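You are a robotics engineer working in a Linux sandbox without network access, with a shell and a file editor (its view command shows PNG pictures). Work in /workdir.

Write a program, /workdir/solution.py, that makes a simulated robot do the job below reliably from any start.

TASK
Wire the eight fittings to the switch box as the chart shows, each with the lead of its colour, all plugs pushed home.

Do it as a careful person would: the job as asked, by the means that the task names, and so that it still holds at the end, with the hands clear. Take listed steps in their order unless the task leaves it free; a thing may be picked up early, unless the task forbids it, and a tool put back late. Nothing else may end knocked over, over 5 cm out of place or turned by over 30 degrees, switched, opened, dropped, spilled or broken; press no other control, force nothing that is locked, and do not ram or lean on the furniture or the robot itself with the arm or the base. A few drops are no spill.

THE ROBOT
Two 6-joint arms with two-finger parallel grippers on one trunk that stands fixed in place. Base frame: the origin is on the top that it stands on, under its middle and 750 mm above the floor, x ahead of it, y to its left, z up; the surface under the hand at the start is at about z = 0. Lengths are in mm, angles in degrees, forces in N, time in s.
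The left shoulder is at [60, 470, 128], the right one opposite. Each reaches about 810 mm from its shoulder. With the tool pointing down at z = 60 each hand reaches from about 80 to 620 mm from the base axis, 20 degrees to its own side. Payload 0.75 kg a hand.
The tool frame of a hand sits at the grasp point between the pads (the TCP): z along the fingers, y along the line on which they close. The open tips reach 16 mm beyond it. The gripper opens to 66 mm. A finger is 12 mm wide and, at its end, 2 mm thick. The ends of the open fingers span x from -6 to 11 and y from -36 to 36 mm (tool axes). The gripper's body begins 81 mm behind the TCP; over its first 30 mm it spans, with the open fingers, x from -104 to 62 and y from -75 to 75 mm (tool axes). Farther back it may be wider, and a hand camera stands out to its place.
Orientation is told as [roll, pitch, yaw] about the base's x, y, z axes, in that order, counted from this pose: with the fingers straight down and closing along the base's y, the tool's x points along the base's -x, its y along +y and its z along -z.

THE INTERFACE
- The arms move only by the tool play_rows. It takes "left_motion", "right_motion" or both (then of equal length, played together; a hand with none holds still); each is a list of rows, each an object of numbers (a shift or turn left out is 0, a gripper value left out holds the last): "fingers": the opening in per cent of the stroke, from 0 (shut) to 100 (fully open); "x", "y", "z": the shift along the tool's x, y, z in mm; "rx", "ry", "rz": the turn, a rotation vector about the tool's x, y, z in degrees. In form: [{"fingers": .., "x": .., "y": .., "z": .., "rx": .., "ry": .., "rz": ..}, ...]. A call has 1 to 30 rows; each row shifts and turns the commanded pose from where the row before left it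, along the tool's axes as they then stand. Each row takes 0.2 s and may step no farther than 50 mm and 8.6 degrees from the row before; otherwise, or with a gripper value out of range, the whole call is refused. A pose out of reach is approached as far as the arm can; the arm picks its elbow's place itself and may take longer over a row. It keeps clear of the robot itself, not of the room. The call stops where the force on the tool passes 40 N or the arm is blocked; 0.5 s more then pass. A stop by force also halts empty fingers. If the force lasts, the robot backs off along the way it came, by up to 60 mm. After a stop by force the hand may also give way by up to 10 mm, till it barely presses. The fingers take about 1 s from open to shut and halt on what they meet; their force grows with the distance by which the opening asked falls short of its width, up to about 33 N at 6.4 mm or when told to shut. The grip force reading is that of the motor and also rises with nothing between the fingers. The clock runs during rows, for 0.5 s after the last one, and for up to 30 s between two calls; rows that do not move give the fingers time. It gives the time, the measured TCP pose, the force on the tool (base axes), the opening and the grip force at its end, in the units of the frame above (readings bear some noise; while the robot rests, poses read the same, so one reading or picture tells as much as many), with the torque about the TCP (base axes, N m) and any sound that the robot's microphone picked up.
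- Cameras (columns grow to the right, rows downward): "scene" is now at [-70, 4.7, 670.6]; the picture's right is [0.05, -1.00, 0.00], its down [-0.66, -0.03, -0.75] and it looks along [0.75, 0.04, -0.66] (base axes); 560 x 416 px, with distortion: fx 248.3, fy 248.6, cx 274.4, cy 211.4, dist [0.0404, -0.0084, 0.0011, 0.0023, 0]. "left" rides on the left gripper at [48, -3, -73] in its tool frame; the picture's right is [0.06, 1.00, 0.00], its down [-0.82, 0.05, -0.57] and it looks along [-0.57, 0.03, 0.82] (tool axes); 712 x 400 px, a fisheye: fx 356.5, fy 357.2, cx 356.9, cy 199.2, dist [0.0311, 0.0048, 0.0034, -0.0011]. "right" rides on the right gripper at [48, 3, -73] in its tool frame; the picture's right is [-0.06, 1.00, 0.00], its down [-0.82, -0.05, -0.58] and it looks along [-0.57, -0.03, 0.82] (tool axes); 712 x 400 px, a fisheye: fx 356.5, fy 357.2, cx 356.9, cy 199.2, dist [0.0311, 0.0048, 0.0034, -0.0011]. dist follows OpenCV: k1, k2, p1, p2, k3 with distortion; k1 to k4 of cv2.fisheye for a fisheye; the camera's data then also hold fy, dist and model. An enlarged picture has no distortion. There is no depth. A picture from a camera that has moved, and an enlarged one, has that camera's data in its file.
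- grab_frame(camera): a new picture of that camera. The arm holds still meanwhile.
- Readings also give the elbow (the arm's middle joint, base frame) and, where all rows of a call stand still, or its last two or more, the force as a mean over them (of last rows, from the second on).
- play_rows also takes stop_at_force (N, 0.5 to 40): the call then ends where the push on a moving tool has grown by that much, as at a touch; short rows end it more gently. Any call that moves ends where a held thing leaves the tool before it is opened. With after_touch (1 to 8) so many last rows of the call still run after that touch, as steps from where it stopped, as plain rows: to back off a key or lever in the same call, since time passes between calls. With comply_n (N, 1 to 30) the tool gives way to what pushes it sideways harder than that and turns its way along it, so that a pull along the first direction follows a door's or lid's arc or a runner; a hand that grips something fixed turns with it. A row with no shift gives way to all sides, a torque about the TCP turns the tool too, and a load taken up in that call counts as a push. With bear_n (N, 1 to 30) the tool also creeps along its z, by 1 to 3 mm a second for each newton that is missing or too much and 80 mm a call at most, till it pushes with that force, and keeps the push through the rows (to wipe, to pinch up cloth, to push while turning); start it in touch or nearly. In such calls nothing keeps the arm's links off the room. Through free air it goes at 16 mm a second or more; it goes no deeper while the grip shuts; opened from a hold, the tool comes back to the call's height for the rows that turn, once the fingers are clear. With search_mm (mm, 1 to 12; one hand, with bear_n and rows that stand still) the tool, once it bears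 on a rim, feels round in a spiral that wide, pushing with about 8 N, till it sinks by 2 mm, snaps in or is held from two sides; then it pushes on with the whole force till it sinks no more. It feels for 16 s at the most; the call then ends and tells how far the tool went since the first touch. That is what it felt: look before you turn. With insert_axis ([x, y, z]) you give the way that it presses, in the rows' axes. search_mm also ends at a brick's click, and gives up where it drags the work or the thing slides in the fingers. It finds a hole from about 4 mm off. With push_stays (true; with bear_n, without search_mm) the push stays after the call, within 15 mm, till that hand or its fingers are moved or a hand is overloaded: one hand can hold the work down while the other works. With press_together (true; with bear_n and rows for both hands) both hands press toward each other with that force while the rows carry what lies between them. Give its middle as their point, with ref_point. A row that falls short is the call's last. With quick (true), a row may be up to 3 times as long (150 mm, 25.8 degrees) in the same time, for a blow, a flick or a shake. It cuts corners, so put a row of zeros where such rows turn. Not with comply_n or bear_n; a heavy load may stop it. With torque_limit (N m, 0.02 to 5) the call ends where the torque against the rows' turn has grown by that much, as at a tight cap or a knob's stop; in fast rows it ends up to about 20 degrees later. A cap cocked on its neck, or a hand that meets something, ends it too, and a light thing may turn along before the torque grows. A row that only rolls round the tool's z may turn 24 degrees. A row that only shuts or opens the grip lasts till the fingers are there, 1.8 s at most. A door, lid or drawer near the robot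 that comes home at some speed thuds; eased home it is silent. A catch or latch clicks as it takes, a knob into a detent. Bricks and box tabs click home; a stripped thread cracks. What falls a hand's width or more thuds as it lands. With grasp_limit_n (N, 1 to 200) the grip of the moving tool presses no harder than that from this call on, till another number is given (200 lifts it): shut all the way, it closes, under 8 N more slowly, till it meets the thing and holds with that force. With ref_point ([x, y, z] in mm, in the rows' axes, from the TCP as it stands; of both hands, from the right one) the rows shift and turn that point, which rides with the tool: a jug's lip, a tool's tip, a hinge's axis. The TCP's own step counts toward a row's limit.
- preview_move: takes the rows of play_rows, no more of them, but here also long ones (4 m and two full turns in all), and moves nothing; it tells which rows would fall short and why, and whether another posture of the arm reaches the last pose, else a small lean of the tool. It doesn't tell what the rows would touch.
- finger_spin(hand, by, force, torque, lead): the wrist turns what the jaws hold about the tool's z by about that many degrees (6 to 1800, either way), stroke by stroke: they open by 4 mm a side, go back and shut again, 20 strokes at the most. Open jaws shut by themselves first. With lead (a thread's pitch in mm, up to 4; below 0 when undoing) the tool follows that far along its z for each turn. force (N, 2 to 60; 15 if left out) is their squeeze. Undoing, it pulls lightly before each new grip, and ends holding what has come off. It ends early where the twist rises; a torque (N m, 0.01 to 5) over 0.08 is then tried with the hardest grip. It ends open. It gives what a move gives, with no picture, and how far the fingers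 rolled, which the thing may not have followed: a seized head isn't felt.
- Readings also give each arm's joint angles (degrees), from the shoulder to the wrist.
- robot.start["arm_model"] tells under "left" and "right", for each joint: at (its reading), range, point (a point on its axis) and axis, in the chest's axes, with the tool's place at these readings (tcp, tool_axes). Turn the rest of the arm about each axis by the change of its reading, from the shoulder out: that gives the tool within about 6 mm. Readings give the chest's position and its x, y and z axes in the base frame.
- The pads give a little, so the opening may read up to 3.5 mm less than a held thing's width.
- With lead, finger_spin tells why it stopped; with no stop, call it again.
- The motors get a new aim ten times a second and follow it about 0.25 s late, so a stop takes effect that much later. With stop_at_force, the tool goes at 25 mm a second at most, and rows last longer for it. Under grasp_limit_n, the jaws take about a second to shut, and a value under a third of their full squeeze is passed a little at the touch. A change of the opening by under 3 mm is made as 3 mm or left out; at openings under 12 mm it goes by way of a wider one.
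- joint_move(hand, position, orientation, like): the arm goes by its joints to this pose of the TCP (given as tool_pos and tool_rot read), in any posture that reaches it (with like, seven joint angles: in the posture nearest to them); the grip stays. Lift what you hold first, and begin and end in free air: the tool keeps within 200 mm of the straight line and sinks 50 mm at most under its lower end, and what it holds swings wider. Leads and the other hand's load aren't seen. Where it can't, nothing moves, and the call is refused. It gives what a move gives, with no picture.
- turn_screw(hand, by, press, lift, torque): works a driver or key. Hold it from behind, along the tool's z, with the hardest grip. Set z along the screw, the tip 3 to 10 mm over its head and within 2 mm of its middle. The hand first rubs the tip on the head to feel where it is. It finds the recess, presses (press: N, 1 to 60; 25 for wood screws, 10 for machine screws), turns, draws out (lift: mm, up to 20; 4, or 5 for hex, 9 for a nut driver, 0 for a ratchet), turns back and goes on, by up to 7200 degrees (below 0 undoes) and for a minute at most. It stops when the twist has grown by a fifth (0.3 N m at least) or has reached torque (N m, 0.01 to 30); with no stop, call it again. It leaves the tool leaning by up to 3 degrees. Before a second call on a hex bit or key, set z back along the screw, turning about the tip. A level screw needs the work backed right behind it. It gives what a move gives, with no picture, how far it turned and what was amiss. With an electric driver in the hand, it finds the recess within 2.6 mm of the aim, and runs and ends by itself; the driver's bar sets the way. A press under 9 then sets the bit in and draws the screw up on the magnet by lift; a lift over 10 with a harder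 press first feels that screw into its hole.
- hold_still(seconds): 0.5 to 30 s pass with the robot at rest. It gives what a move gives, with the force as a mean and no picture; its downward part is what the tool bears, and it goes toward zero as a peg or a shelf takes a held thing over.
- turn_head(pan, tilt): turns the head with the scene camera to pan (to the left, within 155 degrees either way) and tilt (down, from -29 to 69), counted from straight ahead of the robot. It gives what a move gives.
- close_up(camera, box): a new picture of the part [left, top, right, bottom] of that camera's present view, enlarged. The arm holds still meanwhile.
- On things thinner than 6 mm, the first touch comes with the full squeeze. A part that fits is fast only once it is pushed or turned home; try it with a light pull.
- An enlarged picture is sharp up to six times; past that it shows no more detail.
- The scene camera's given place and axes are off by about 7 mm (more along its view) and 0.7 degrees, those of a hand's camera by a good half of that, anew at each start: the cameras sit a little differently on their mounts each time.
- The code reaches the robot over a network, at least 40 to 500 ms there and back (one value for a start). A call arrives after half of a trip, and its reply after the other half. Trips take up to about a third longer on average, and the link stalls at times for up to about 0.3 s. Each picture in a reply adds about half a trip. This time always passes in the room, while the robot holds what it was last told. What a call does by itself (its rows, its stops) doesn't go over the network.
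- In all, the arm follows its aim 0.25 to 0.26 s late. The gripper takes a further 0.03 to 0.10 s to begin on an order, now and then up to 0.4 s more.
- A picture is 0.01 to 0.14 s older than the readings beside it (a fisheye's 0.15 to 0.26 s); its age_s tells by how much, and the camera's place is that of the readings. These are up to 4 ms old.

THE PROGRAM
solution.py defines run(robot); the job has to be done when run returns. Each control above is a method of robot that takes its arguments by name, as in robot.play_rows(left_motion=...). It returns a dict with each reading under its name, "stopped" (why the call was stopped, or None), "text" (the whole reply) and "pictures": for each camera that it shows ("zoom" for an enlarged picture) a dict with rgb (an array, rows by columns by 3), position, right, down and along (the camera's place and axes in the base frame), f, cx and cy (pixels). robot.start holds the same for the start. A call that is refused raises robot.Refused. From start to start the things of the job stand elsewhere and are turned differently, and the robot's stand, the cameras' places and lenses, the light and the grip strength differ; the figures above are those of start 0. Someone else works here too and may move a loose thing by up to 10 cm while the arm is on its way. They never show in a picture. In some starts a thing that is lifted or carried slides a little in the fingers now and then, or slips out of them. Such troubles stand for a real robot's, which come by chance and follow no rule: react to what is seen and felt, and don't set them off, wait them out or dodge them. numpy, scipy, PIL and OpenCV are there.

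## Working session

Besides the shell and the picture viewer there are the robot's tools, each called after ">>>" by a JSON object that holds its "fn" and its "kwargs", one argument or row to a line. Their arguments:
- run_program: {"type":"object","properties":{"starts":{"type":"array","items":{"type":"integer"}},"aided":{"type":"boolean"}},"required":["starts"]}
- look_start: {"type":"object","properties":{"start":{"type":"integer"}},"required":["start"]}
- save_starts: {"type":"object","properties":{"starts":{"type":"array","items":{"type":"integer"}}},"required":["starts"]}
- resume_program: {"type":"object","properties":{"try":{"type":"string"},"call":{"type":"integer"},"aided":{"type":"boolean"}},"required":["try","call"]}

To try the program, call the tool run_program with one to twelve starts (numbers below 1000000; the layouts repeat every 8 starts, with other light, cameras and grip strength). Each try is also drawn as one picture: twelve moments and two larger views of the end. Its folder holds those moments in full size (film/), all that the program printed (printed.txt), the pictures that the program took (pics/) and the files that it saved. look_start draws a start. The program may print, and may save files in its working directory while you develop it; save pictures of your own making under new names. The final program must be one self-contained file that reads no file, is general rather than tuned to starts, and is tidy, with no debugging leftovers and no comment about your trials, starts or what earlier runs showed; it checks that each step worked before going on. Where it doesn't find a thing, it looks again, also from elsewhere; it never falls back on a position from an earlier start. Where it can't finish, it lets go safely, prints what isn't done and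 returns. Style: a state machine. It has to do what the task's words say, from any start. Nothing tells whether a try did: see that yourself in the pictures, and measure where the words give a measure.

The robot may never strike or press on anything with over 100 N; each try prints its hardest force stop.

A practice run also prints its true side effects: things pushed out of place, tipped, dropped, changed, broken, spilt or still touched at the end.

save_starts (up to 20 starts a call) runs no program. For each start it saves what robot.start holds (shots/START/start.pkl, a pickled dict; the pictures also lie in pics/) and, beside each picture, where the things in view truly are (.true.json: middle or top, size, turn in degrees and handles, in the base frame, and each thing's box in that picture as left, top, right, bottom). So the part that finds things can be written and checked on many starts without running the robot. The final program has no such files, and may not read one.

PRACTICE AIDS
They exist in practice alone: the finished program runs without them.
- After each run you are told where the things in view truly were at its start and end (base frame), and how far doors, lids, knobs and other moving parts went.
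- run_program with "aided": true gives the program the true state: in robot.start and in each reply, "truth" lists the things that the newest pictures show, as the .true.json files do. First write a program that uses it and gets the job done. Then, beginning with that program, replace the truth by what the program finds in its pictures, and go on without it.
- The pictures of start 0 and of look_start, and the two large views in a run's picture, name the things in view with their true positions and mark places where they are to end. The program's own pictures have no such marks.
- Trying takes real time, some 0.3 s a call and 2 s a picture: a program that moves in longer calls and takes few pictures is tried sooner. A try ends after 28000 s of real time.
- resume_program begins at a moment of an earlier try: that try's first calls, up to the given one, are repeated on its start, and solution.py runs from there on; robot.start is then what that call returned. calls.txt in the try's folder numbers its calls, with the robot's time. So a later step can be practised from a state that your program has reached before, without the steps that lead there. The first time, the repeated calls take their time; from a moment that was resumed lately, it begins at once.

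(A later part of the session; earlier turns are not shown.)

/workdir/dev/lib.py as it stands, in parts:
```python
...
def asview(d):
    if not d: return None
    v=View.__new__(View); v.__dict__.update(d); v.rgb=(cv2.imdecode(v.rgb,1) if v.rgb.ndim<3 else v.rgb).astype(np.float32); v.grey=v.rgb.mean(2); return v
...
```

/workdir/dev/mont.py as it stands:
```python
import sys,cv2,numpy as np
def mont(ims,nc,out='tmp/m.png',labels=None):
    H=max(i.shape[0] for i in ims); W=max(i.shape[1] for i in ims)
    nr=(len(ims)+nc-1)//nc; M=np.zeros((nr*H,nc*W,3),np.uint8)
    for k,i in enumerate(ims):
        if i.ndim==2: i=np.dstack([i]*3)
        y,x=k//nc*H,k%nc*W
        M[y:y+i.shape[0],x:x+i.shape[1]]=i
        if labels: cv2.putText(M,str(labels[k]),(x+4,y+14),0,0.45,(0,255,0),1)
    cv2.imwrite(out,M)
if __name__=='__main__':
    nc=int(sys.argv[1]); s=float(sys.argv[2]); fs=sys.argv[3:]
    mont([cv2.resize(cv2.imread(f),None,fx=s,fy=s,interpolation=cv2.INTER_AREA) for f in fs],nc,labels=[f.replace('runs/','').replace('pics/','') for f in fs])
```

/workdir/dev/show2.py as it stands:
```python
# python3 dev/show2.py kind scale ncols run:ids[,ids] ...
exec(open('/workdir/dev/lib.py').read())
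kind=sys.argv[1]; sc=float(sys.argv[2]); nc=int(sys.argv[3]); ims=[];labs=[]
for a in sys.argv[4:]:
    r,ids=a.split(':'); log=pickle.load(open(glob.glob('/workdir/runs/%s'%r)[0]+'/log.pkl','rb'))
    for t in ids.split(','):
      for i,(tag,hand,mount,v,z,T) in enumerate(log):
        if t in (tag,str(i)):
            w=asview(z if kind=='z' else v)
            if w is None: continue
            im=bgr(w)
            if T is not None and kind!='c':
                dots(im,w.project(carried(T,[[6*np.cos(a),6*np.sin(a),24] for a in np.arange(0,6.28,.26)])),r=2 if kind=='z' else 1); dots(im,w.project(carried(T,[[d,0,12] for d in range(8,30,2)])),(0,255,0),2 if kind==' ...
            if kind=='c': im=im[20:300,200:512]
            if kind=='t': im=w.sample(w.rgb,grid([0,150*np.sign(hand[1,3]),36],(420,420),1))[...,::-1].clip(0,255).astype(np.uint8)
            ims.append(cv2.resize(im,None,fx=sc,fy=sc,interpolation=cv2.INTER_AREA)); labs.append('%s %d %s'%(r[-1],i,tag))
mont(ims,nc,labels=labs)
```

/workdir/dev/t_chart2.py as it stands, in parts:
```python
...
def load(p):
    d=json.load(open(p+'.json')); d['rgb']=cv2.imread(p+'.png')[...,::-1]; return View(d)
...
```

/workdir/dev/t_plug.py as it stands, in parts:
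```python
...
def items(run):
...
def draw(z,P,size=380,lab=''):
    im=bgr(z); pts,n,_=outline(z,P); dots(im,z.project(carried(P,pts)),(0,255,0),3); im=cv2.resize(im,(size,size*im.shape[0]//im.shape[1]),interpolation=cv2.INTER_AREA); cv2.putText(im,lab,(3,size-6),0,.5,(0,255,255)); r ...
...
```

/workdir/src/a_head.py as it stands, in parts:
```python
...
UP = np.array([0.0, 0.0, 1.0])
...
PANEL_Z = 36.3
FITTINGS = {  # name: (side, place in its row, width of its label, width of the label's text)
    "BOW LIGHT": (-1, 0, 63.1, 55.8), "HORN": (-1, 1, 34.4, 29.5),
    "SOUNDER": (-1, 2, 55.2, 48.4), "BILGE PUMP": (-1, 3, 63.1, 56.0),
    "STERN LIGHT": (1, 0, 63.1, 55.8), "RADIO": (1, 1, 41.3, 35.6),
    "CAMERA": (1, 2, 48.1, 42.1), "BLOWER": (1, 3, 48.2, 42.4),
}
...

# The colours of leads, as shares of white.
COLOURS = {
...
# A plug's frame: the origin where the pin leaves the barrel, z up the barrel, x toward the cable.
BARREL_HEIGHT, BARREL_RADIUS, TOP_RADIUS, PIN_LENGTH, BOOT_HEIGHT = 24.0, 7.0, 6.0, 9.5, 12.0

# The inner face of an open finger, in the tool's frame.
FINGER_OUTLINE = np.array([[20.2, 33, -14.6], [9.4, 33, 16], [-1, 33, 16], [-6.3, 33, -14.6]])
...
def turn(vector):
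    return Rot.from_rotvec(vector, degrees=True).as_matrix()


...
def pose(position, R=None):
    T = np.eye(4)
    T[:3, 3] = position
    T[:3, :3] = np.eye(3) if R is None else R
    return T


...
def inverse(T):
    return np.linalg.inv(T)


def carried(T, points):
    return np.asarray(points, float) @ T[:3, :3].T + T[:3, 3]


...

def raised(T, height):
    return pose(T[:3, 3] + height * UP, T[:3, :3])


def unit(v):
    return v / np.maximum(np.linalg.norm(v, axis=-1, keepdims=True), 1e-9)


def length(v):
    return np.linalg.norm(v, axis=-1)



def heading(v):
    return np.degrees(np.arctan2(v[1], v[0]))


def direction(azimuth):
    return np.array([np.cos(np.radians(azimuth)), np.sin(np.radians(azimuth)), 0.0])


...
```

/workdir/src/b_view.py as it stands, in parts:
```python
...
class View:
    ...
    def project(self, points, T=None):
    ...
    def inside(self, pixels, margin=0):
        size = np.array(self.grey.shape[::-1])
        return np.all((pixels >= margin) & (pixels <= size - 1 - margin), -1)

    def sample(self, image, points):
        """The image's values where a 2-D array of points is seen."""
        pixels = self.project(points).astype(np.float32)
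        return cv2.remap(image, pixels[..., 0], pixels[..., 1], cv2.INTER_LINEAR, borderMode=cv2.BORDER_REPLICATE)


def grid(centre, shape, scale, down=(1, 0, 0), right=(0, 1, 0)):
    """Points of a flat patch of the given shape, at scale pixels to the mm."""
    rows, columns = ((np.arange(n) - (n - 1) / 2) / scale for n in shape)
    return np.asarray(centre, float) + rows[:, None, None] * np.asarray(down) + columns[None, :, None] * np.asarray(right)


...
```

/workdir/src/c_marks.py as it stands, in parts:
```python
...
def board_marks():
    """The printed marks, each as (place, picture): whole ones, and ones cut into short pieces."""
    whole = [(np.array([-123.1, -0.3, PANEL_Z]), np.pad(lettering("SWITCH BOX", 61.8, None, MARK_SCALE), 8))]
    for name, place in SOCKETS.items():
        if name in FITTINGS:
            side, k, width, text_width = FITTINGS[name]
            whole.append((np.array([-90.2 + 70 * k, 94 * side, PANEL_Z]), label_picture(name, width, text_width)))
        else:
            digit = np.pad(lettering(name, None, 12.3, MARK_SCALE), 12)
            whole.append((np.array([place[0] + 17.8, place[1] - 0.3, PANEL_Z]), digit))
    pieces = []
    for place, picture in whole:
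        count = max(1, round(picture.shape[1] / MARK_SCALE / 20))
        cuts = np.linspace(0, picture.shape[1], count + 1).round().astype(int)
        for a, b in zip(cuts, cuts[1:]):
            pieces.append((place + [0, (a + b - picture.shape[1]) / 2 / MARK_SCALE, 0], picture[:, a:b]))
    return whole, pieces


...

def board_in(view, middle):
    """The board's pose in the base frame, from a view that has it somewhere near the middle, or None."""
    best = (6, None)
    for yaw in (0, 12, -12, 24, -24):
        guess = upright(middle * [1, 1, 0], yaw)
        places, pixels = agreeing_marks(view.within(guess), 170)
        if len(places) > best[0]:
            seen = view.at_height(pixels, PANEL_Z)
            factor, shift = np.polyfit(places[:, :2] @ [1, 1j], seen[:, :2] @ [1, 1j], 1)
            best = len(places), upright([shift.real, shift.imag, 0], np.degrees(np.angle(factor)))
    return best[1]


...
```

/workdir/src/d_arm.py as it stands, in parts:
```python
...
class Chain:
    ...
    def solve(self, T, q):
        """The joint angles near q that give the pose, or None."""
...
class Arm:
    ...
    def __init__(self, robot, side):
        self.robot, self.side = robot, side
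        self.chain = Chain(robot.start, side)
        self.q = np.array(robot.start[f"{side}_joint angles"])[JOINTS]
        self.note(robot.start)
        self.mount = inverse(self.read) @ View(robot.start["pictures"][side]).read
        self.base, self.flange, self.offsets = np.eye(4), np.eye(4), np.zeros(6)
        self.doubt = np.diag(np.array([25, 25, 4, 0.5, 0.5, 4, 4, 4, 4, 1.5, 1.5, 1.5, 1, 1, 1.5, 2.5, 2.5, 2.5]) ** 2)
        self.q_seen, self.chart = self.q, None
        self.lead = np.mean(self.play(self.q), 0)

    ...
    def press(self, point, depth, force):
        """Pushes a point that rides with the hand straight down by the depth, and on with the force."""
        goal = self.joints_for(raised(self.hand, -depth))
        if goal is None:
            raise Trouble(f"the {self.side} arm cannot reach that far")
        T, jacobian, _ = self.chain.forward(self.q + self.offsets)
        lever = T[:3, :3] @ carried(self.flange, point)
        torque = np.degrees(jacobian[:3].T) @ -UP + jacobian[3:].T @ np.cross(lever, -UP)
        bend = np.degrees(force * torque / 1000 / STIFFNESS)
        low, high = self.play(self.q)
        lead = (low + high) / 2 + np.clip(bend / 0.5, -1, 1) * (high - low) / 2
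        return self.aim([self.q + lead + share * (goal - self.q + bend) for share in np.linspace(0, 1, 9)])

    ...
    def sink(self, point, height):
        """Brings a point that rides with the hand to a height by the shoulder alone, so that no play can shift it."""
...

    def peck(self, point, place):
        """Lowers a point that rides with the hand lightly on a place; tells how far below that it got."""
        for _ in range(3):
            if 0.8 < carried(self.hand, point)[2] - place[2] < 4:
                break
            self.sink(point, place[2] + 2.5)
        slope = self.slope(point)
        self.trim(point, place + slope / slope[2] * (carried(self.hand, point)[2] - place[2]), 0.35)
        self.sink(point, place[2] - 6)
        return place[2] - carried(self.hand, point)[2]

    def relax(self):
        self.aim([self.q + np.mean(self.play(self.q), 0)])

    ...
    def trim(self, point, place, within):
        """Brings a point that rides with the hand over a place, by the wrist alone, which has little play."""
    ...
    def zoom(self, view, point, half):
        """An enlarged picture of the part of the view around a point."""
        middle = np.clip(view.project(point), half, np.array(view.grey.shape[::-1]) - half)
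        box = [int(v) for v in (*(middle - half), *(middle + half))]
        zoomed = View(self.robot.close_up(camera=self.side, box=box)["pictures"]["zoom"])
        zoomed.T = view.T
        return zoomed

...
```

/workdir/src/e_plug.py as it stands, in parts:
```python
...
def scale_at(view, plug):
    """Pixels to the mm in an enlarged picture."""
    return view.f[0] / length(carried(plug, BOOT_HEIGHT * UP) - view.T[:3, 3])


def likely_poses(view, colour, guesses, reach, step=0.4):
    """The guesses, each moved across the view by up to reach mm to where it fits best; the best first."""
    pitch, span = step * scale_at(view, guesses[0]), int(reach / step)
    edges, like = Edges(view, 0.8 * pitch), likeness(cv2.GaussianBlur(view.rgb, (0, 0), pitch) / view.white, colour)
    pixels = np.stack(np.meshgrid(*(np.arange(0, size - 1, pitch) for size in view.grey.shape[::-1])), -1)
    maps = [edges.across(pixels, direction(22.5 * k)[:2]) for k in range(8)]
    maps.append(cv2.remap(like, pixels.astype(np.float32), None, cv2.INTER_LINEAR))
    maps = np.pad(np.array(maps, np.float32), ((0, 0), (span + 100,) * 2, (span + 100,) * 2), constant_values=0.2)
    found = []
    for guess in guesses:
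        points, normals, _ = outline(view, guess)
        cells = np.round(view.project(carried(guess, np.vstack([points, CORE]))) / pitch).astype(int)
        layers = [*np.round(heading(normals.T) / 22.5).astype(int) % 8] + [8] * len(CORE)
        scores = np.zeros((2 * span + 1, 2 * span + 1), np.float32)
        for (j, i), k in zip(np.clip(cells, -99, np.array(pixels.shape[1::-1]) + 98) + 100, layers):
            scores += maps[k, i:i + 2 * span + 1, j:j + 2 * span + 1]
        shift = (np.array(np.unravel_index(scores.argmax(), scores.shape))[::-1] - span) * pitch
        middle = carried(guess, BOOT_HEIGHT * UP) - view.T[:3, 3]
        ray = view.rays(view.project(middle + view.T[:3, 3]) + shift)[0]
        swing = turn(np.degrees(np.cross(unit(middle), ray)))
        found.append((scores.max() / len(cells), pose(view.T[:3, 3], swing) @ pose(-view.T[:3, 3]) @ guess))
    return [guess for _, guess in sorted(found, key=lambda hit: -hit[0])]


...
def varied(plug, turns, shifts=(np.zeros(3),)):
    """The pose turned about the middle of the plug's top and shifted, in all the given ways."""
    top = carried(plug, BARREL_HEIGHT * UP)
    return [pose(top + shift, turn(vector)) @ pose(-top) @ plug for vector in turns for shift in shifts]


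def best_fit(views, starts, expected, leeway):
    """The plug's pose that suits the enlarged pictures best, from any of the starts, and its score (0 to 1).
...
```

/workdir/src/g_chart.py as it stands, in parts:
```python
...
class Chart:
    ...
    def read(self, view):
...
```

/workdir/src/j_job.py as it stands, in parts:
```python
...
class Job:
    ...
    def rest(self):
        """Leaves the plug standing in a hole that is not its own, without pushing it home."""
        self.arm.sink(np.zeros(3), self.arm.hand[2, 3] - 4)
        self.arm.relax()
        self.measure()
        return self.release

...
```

View /workdir/tmp/m.png

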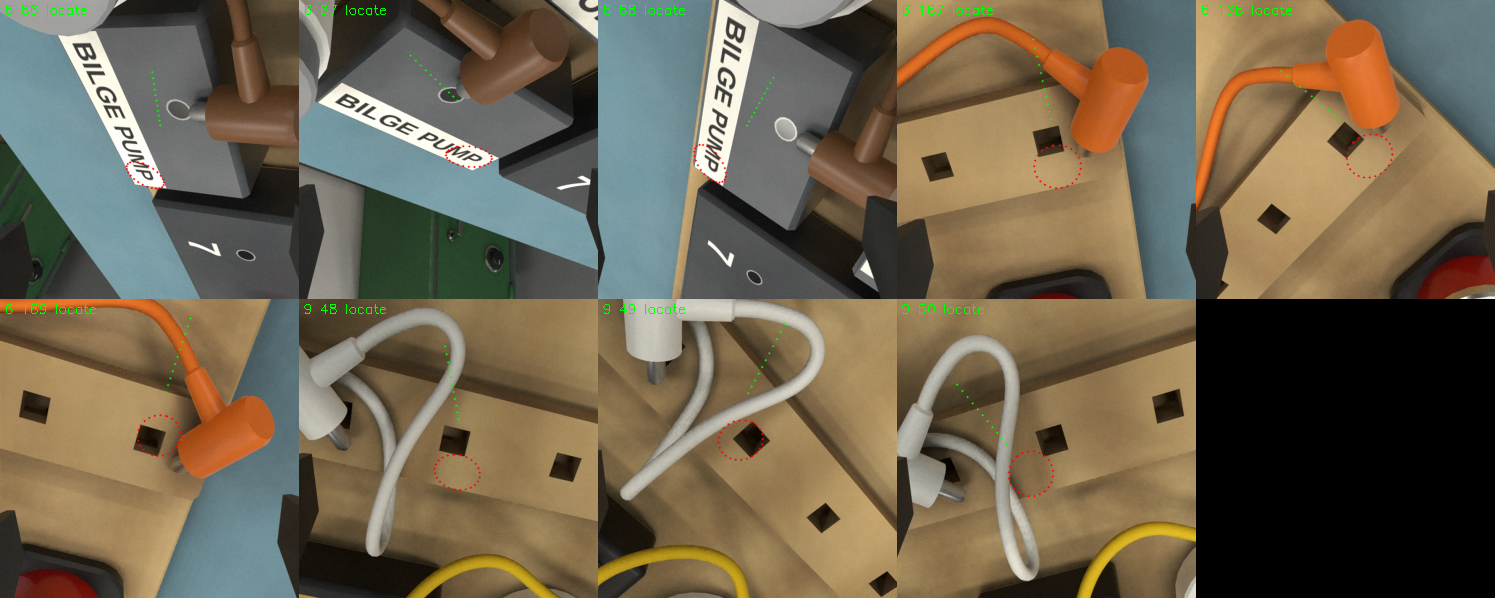

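```bash
cd /workdir; python3 - <<'E'
import json,glob
seen={}
for f in sorted(glob.glob('shots/1/pics/*.true.json')+glob.glob('shots/9/pics/*.true.json')):
    j=json.load(open(f))
    for t in (j if isinstance(j,list) else j.get('things',j)):
        n=t['name'] if isinstance(t,dict) else t
        if 'plug' in n or 'lead' in n:
            if 'red' not in n: continue
        seen.setdefault(n,t)
for n,t in seen.items(): print({k:v for k,v in t.items() if k!='box'} if isinstance(t,dict) else t)
E
python3 dev/show2.py v 1 2 022_start10:0,3,5,8
```

```text
{'name': 'red lead', 'centre': [565.0, 356.0, 21.0], 'corners': [[580.0, 424.0, 14.0], [555.0, 425.0, 14.0], [547.0, 279.0, 36.0], [583.0, 279.0, 36.0]], 'top_z': 36.0}
```

View /workdir/tmp/m.png

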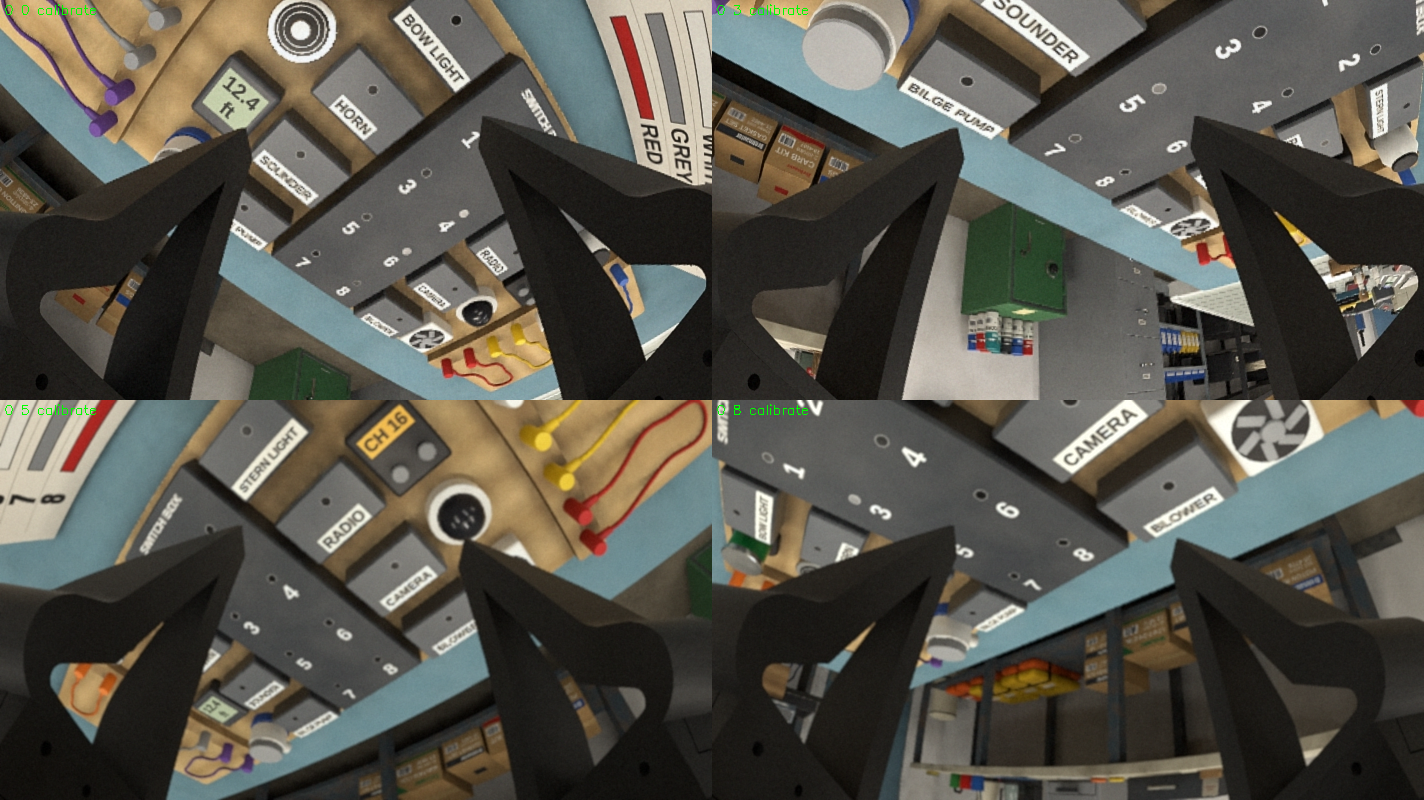

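```bash
cd /workdir; cat > dev/t_height.py <<'E'
exec(open('/workdir/dev/lib.py').read())
L=pickle.load(open('runs/022_start10/log.pkl','rb')); V=[(asview(v),h) for t,h,m,v,z,T in L if t in('calibrate','overview','locate','read_chart') and v]
ims=[]
for s in (-1,1):
  for k in range(4):
    c=np.array([-105+70*k,160*s,0.]); best=[]
    for z in range(20,70,2):
        S=[]
        for v,h in V:
            P=grid(c+z*UP,(60,60),1); px=v.project(P); loc=carried(inverse(v.T),c+z*UP)
            if not v.inside(px).all() or loc[2]<0 or length(loc)>330 or (px[...,1].max()>150 and not (np.abs(px[...,0]-357).max()<75)): continue
            S.append(v.sample(v.rgb,P))
        S=np.array(S); med=np.median(S,0); d=np.median(np.abs(S-med).mean(-1),0)[14:46,14:46].mean()/ (med[14:46,14:46].std((0,1)).mean()+10)
        best.append((d,z,len(S),med))
    d,z,n,med=min(best,key=lambda b:b[0]); print(s,k,z,n,' '.join('%d'%(100*b[0]) for b in best))
    ims.append(cv2.resize(med[...,::-1].astype(np.uint8),None,fx=3,fy=3))
mont(ims,4)
E
python3 dev/t_height.py
```

```text
-1 0 60 1 30 34 17 18 20 22 12 13 15 16 17 18 18 16 14 12 10 11 11 12 0 0 0 0 0
numpy/_core/fromnumeric.py:3860: RuntimeWarning: Mean of empty slice.
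  return _methods._mean(a, axis=axis, dtype=dtype,
numpy/_core/_methods.py:144: RuntimeWarning: invalid value encountered in scalar divide
  ret = ret.dtype.type(ret / rcount)
/workdir/dev/t_height.py:13: RuntimeWarning: Mean of empty slice.
  S=np.array(S); med=np.median(S,0); d=np.median(np.abs(S-med).mean(-1),0)[14:46,14:46].mean()/ (med[14:46,14:46].std((0,1)).mean()+10)
Traceback (most recent call last):
  File "/workdir/dev/t_height.py", line 13, in <module>
    S=np.array(S); med=np.median(S,0); d=np.median(np.abs(S-med).mean(-1),0)[14:46,14:46].mean()/ (med[14:46,14:46].std((0,1)).mean()+10)
                                         ~~~~~~~~~^^^^^^^^^^^^^^^^^^^^^^^^^^
numpy.exceptions.AxisError: axis 0 is out of bounds for array of dimension 0
```

View /workdir/tmp/m.png

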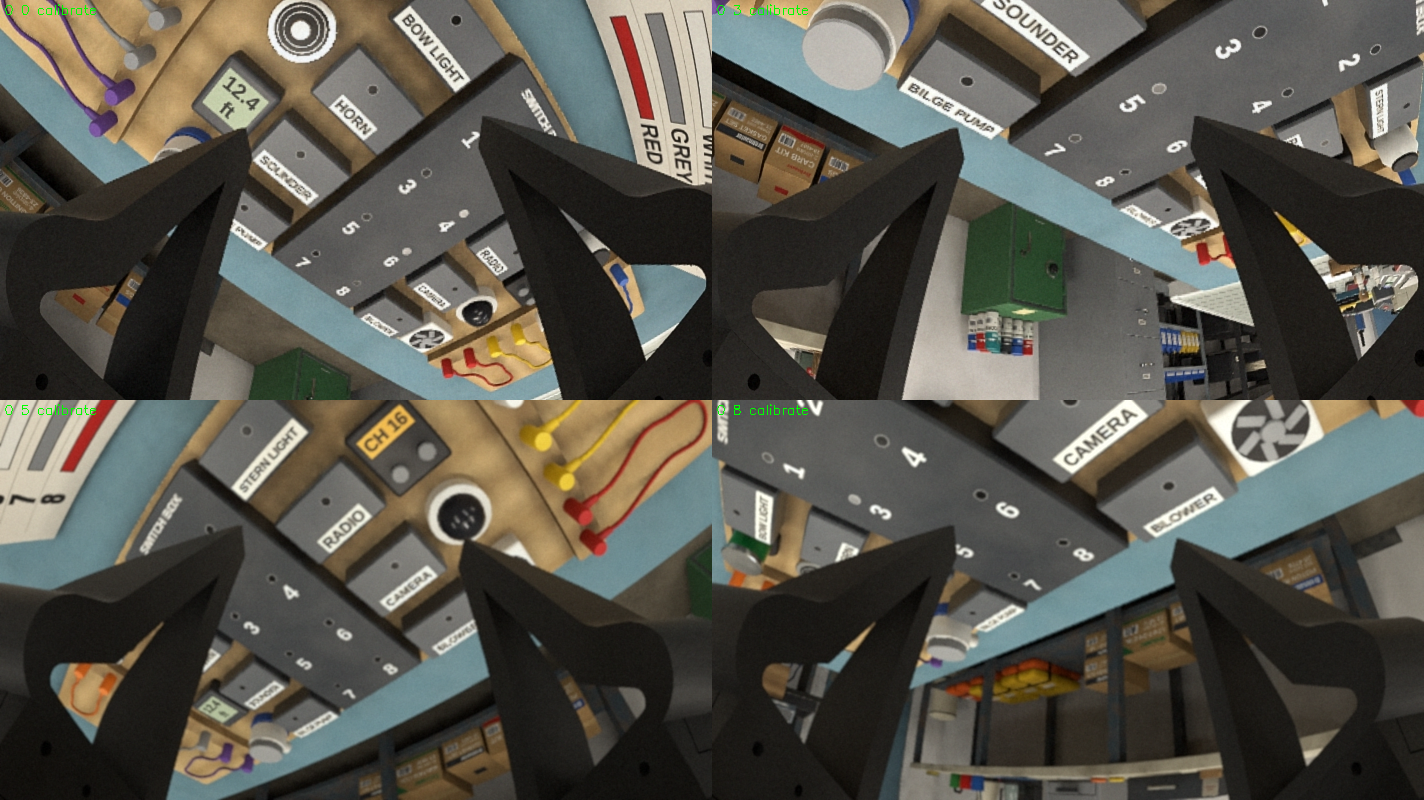

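```bash
cd /workdir; cat > dev/t_height.py <<'E'
exec(open('/workdir/dev/lib.py').read())
V=[]
for r in ('022_start10','022_start14','022_start9'):
    L=pickle.load(open(f'runs/{r}/log.pkl','rb')); V+=[asview(v) for t,h,m,v,z,T in L if t in('calibrate','overview','locate','carry') and v]
ims=[]
for s in (-1,1):
  for k in range(4):
    c=np.array([-105+70*k,160*s,0.]); best=[]; W=[]
    for v in V:
        px=v.project(np.concatenate([grid(c+z*UP,(5,5),.1) for z in(30,60)])); loc=carried(inverse(v.T),c+40*UP)
        if v.inside(px).all() and loc[2]>0 and length(loc)<330 and (px[...,1].max()<135 or (np.abs(px[...,0]-357).max()<85 and px[...,1].min()>0)): W.append(v)
    for z in range(20,70,2):
        S=np.array([v.sample(v.rgb,grid(c+z*UP,(60,60),1)) for v in W]); G=S.mean(-1)[:,10:50,10:50]; G=(G-G.mean((1,2),keepdims=True))/G.std((1,2),keepdims=True)
        best.append((G.mean(0).std(),z,len(S),np.median(S,0)))
    d,z,n,med=max(best,key=lambda b:b[0]); print(s,k,z,n,' '.join('%d'%(100*b[0]) for b in best))
    ims.append(cv2.resize(med[...,::-1].astype(np.uint8),None,fx=3,fy=3))
mont(ims,4)
E
python3 dev/t_height.py 2>&1 | tail -9
```

```text
-1 0 32 5 76 75 75 75 76 76 77 76 75 75 74 73 72 72 73 72 73 73 73 74 73 73 73 73 72
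-1 1 30 9 41 44 45 45 48 56 52 48 43 42 44 43 37 36 33 33 38 45 49 44 37 34 37 38 38
-1 2 34 23 57 58 60 59 60 61 64 72 70 69 68 66 65 63 60 56 53 50 48 47 46 45 43 43 43
-1 3 58 19 34 34 36 39 38 39 39 36 34 35 40 47 48 47 46 47 53 58 64 69 54 44 36 31 28
1 0 52 7 64 63 64 67 67 69 70 71 69 63 53 48 47 50 56 69 78 74 68 59 51 50 50 46 45
1 1 38 10 53 50 49 51 54 54 55 57 60 63 58 57 63 62 56 52 51 47 45 44 43 45 50 50 48
1 2 30 24 72 73 74 76 78 79 77 75 73 71 69 68 67 66 64 62 60 60 59 58 58 59 59 59 59
1 3 32 15 45 45 45 47 51 57 64 57 47 40 40 41 40 38 39 43 44 38 36 36 36 35 33 35 30
```

View /workdir/tmp/m.png

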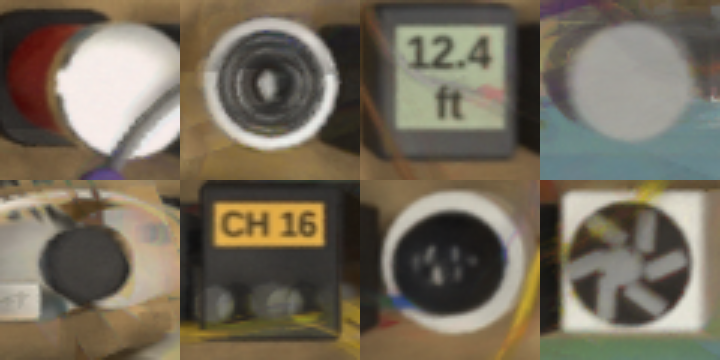

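```bash
cd /workdir; cp -r src dev/src_022; python3 - <<'E'
import re
p='src/a_head.py'; s=open(p).read()
a=s.index('FITTINGS = {'); b=s.index('# The colours of leads')
s=s[:a]+'''FITTINGS = {  # name: (side, place in its row, height, width of its label, width of the label's text)
    "BOW LIGHT": (-1, 0, 56, 63.1, 55.8), "HORN": (-1, 1, 30, 34.4, 29.5),
    "SOUNDER": (-1, 2, 34, 55.2, 48.4), "BILGE PUMP": (-1, 3, 58, 63.1, 56.0),
    "STERN LIGHT": (1, 0, 52, 63.1, 55.8), "RADIO": (1, 1, 38, 41.3, 35.6),
    "CAMERA": (1, 2, 42, 48.1, 42.1), "BLOWER": (1, 3, 32, 48.2, 42.4),
}
SOCKETS = {name: np.array([-113.0 + 70 * k, 100 * side, 36.5]) for name, (side, k, *_) in FITTINGS.items()}
SOCKETS.update({str(n + 1): np.array([-90.0 + 60 * (n // 2), 52 * (n % 2) - 26, 36.5]) for n in range(8)})
RAILS = {(side, k): np.array([-122.5 + 35 * k, 235 * side, 24]) for side in (-1, 1) for k in range(8)}
HOLES = {**SOCKETS, **RAILS}
BLOCKS = np.array(  # x, y, half the length, half the width and the height of table, board, box, rails and fittings
    [(0, 0, 2e3, 2e3, 0), (0, 0, 145, 425, 12), (-4, 0, 130, 52, 36.5), (0, 235, 142, 12, 24), (0, -235, 142, 12, 24)]
    + [(70 * k - 105, 96 * side, 23, 34, 36.5) for side, k, *_ in FITTINGS.values()]
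    + [(70 * k - 105, 159 * side, 23, 21, height) for side, k, height, *_ in FITTINGS.values()])

'''+s[b:]
s=s.replace('''BOOT_HEIGHT = 24.0, 7.0, 6.0, 9.5, 12.0
''','''BOOT_HEIGHT = 24.0, 7.0, 6.0, 9.5, 12.0
TIP, MIDDLE = -PIN_LENGTH * UP, BOOT_HEIGHT * UP
''')
s=s.replace('''def raised(T, height):''','''def swung(T, point, vector):
    """The pose turned about one of its own points."""
    centre = carried(T, point)
    return pose(centre, turn(vector)) @ pose(-centre) @ T


def raised(T, height):''')
s=s.replace('''    return np.linalg.norm(v, axis=-1)



''','''    return np.linalg.norm(v, axis=-1)


def lean_of(T):
    return np.degrees(np.arccos(np.clip(T[2, 2], -1, 1)))


''')
open(p,'w').write(s)
p='src/c_marks.py'; s=open(p).read()
s=s.replace("side, k, width, text_width = FITTINGS[name]","side, k, _, width, text_width = FITTINGS[name]").replace("\n\n\n\ndef board_in","\n\n\ndef board_in")
open(p,'w').write(s)
p='src/d_arm.py'; s=open(p).read()
a=s.index('    def peck('); b=s.index('    def relax(')
s=s[:a]+'''    def land(self, point, place):
        """Sets a point that rides with the hand lightly down on a place; tells how far off that it came to rest."""
        for _ in range(3):
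            if 3.5 < carried(self.hand, point)[2] - place[2] < 9:
                break
            self.sink(point, place[2] + 6)
        slope = self.slope(point)
        self.trim(point, place + slope / slope[2] * (carried(self.hand, point)[2] - place[2]), 0.4)
        self.sink(point, place[2] - 4)
        return carried(self.hand, point) - place

'''+s[b:]
s=s.replace("self.q_seen, self.chart = self.q, None","self.q_seen, self.chart, self.white = self.q, None, None")
s=s.replace("        zoomed.T = view.T\n","        zoomed.T, zoomed.white = view.T, self.white\n")
s=s.replace('"""Pushes a point that rides with the hand straight down by the depth, and on with the force."""','"""Pushes a point that rides with the hand straight down by the depth, and on with the force (or up, below 0)."""')
open(p,'w').write(s)
p='src/e_plug.py'; s=open(p).read()
s=s.replace('''    top = carried(plug, BARREL_HEIGHT * UP)
    return [pose(top + shift, turn(vector)) @ pose(-top) @ plug for vector in turns for shift in shifts]''','''    return [pose(shift) @ swung(plug, BARREL_HEIGHT * UP, vector) for vector in turns for shift in shifts]''')
s=s.replace("carried(plug, BOOT_HEIGHT * UP)","carried(plug, MIDDLE)").replace("carried(guess, BOOT_HEIGHT * UP)","carried(guess, MIDDLE)")
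s=s.rstrip()+'''


def any_way_round(middle):
    """Poses of a plug with its middle at a place, in all the ways that it can come to rest."""
    turns = [turn(lean * direction(azimuth)) @ turn(roll * UP) for lean in range(0, 121, 20) for roll in range(0, 360, 24)
             for azimuth in np.linspace(0, 360, max(1, round(18 * np.sin(np.radians(lean)))), endpoint=False)]
    return [pose(middle - R @ MIDDLE, R) for R in turns if R[2, 0] > -0.7]


def loose_plug(zooms, colour, middle):
    """The pose of a plug that two or more views show somewhere near a place, and its score."""
    reach, starts = 25, []
    for step in (0.9, 0.7):
        guesses = any_way_round(middle)
        likely = [likely_poses(zoom, colour, guesses, reach, step)[:5] for zoom in zooms]
        eyes = np.array([zoom.T[:3, 3] for zoom in zooms])
        rays = unit(np.array([carried(poses[0], MIDDLE) for poses in likely]) - eyes)
        across = np.eye(3) - rays[:, :, None] * rays[:, None, :]
        middle, reach = np.linalg.solve(across.sum(0) + 1e-3 * np.eye(3), np.einsum("nij,nj->i", across, eyes) + 1e-3 * middle), 6
        starts = [start for poses in likely for start in poses]
    return best_fit(zooms, starts, starts[0], [5, 5, 5, 1e3, 1e3, 1e3])
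'''
open(p,'w').write(s)
E
cat > dev/t_loose.py <<'E'
__name__='x'; exec(open('/workdir/dev/t_plug.py').read())
ims=[]
for run,ids,mid in (('022_start16',(66,67),(97,-95,45)),('022_start16',(66,68),(97,-95,45)),('022_start16',(167,168),(-122,-235,40)),('022_start16',(167,169),(-122,-235,40)),('022_start9',(48,49),(-30,235,45))):
    L,col,wh=items(run); Z=[]
    for i in ids:
        tag,hand,mount,v,z,T=L[i]; z=asview(z); z.white=wh[mount[1,3]>0]; Z.append(z)
    t=time.time(); P,s=loose_plug(Z,col[ids[0]][0],np.array(mid,float)); print(ids,'%.2f'%s,P[:3,3],'lean %.0f'%lean_of(P),'boot',P[:3,0],'%.1fs'%(time.time()-t))
    ims+=[draw(z,P,300,lab='%.2f'%s) for z in Z]
mont(ims,5)
E
python3 dev/t_loose.py
```

```text
(66, 67) 0.57 [  77.38 -111.81   25.31] lean 42 boot [ 0.94 -0.26  0.21] 4.9s
(66, 68) 0.57 [  73.64 -116.37   29.22] lean 45 boot [-0.21  0.69 -0.69] 4.9s
(167, 168) 0.68 [-145.81 -253.97   42.35] lean 120 boot [ 0.63 -0.63 -0.46] 4.9s
(167, 169) 0.80 [-136.2  -236.47   31.93] lean 61 boot [ 0.66 -0.62 -0.42] 5.1s
(48, 49) 0.38 [-50.66 196.64 -89.07] lean 104 boot [-0.38  0.62  0.68] 5.0s
```

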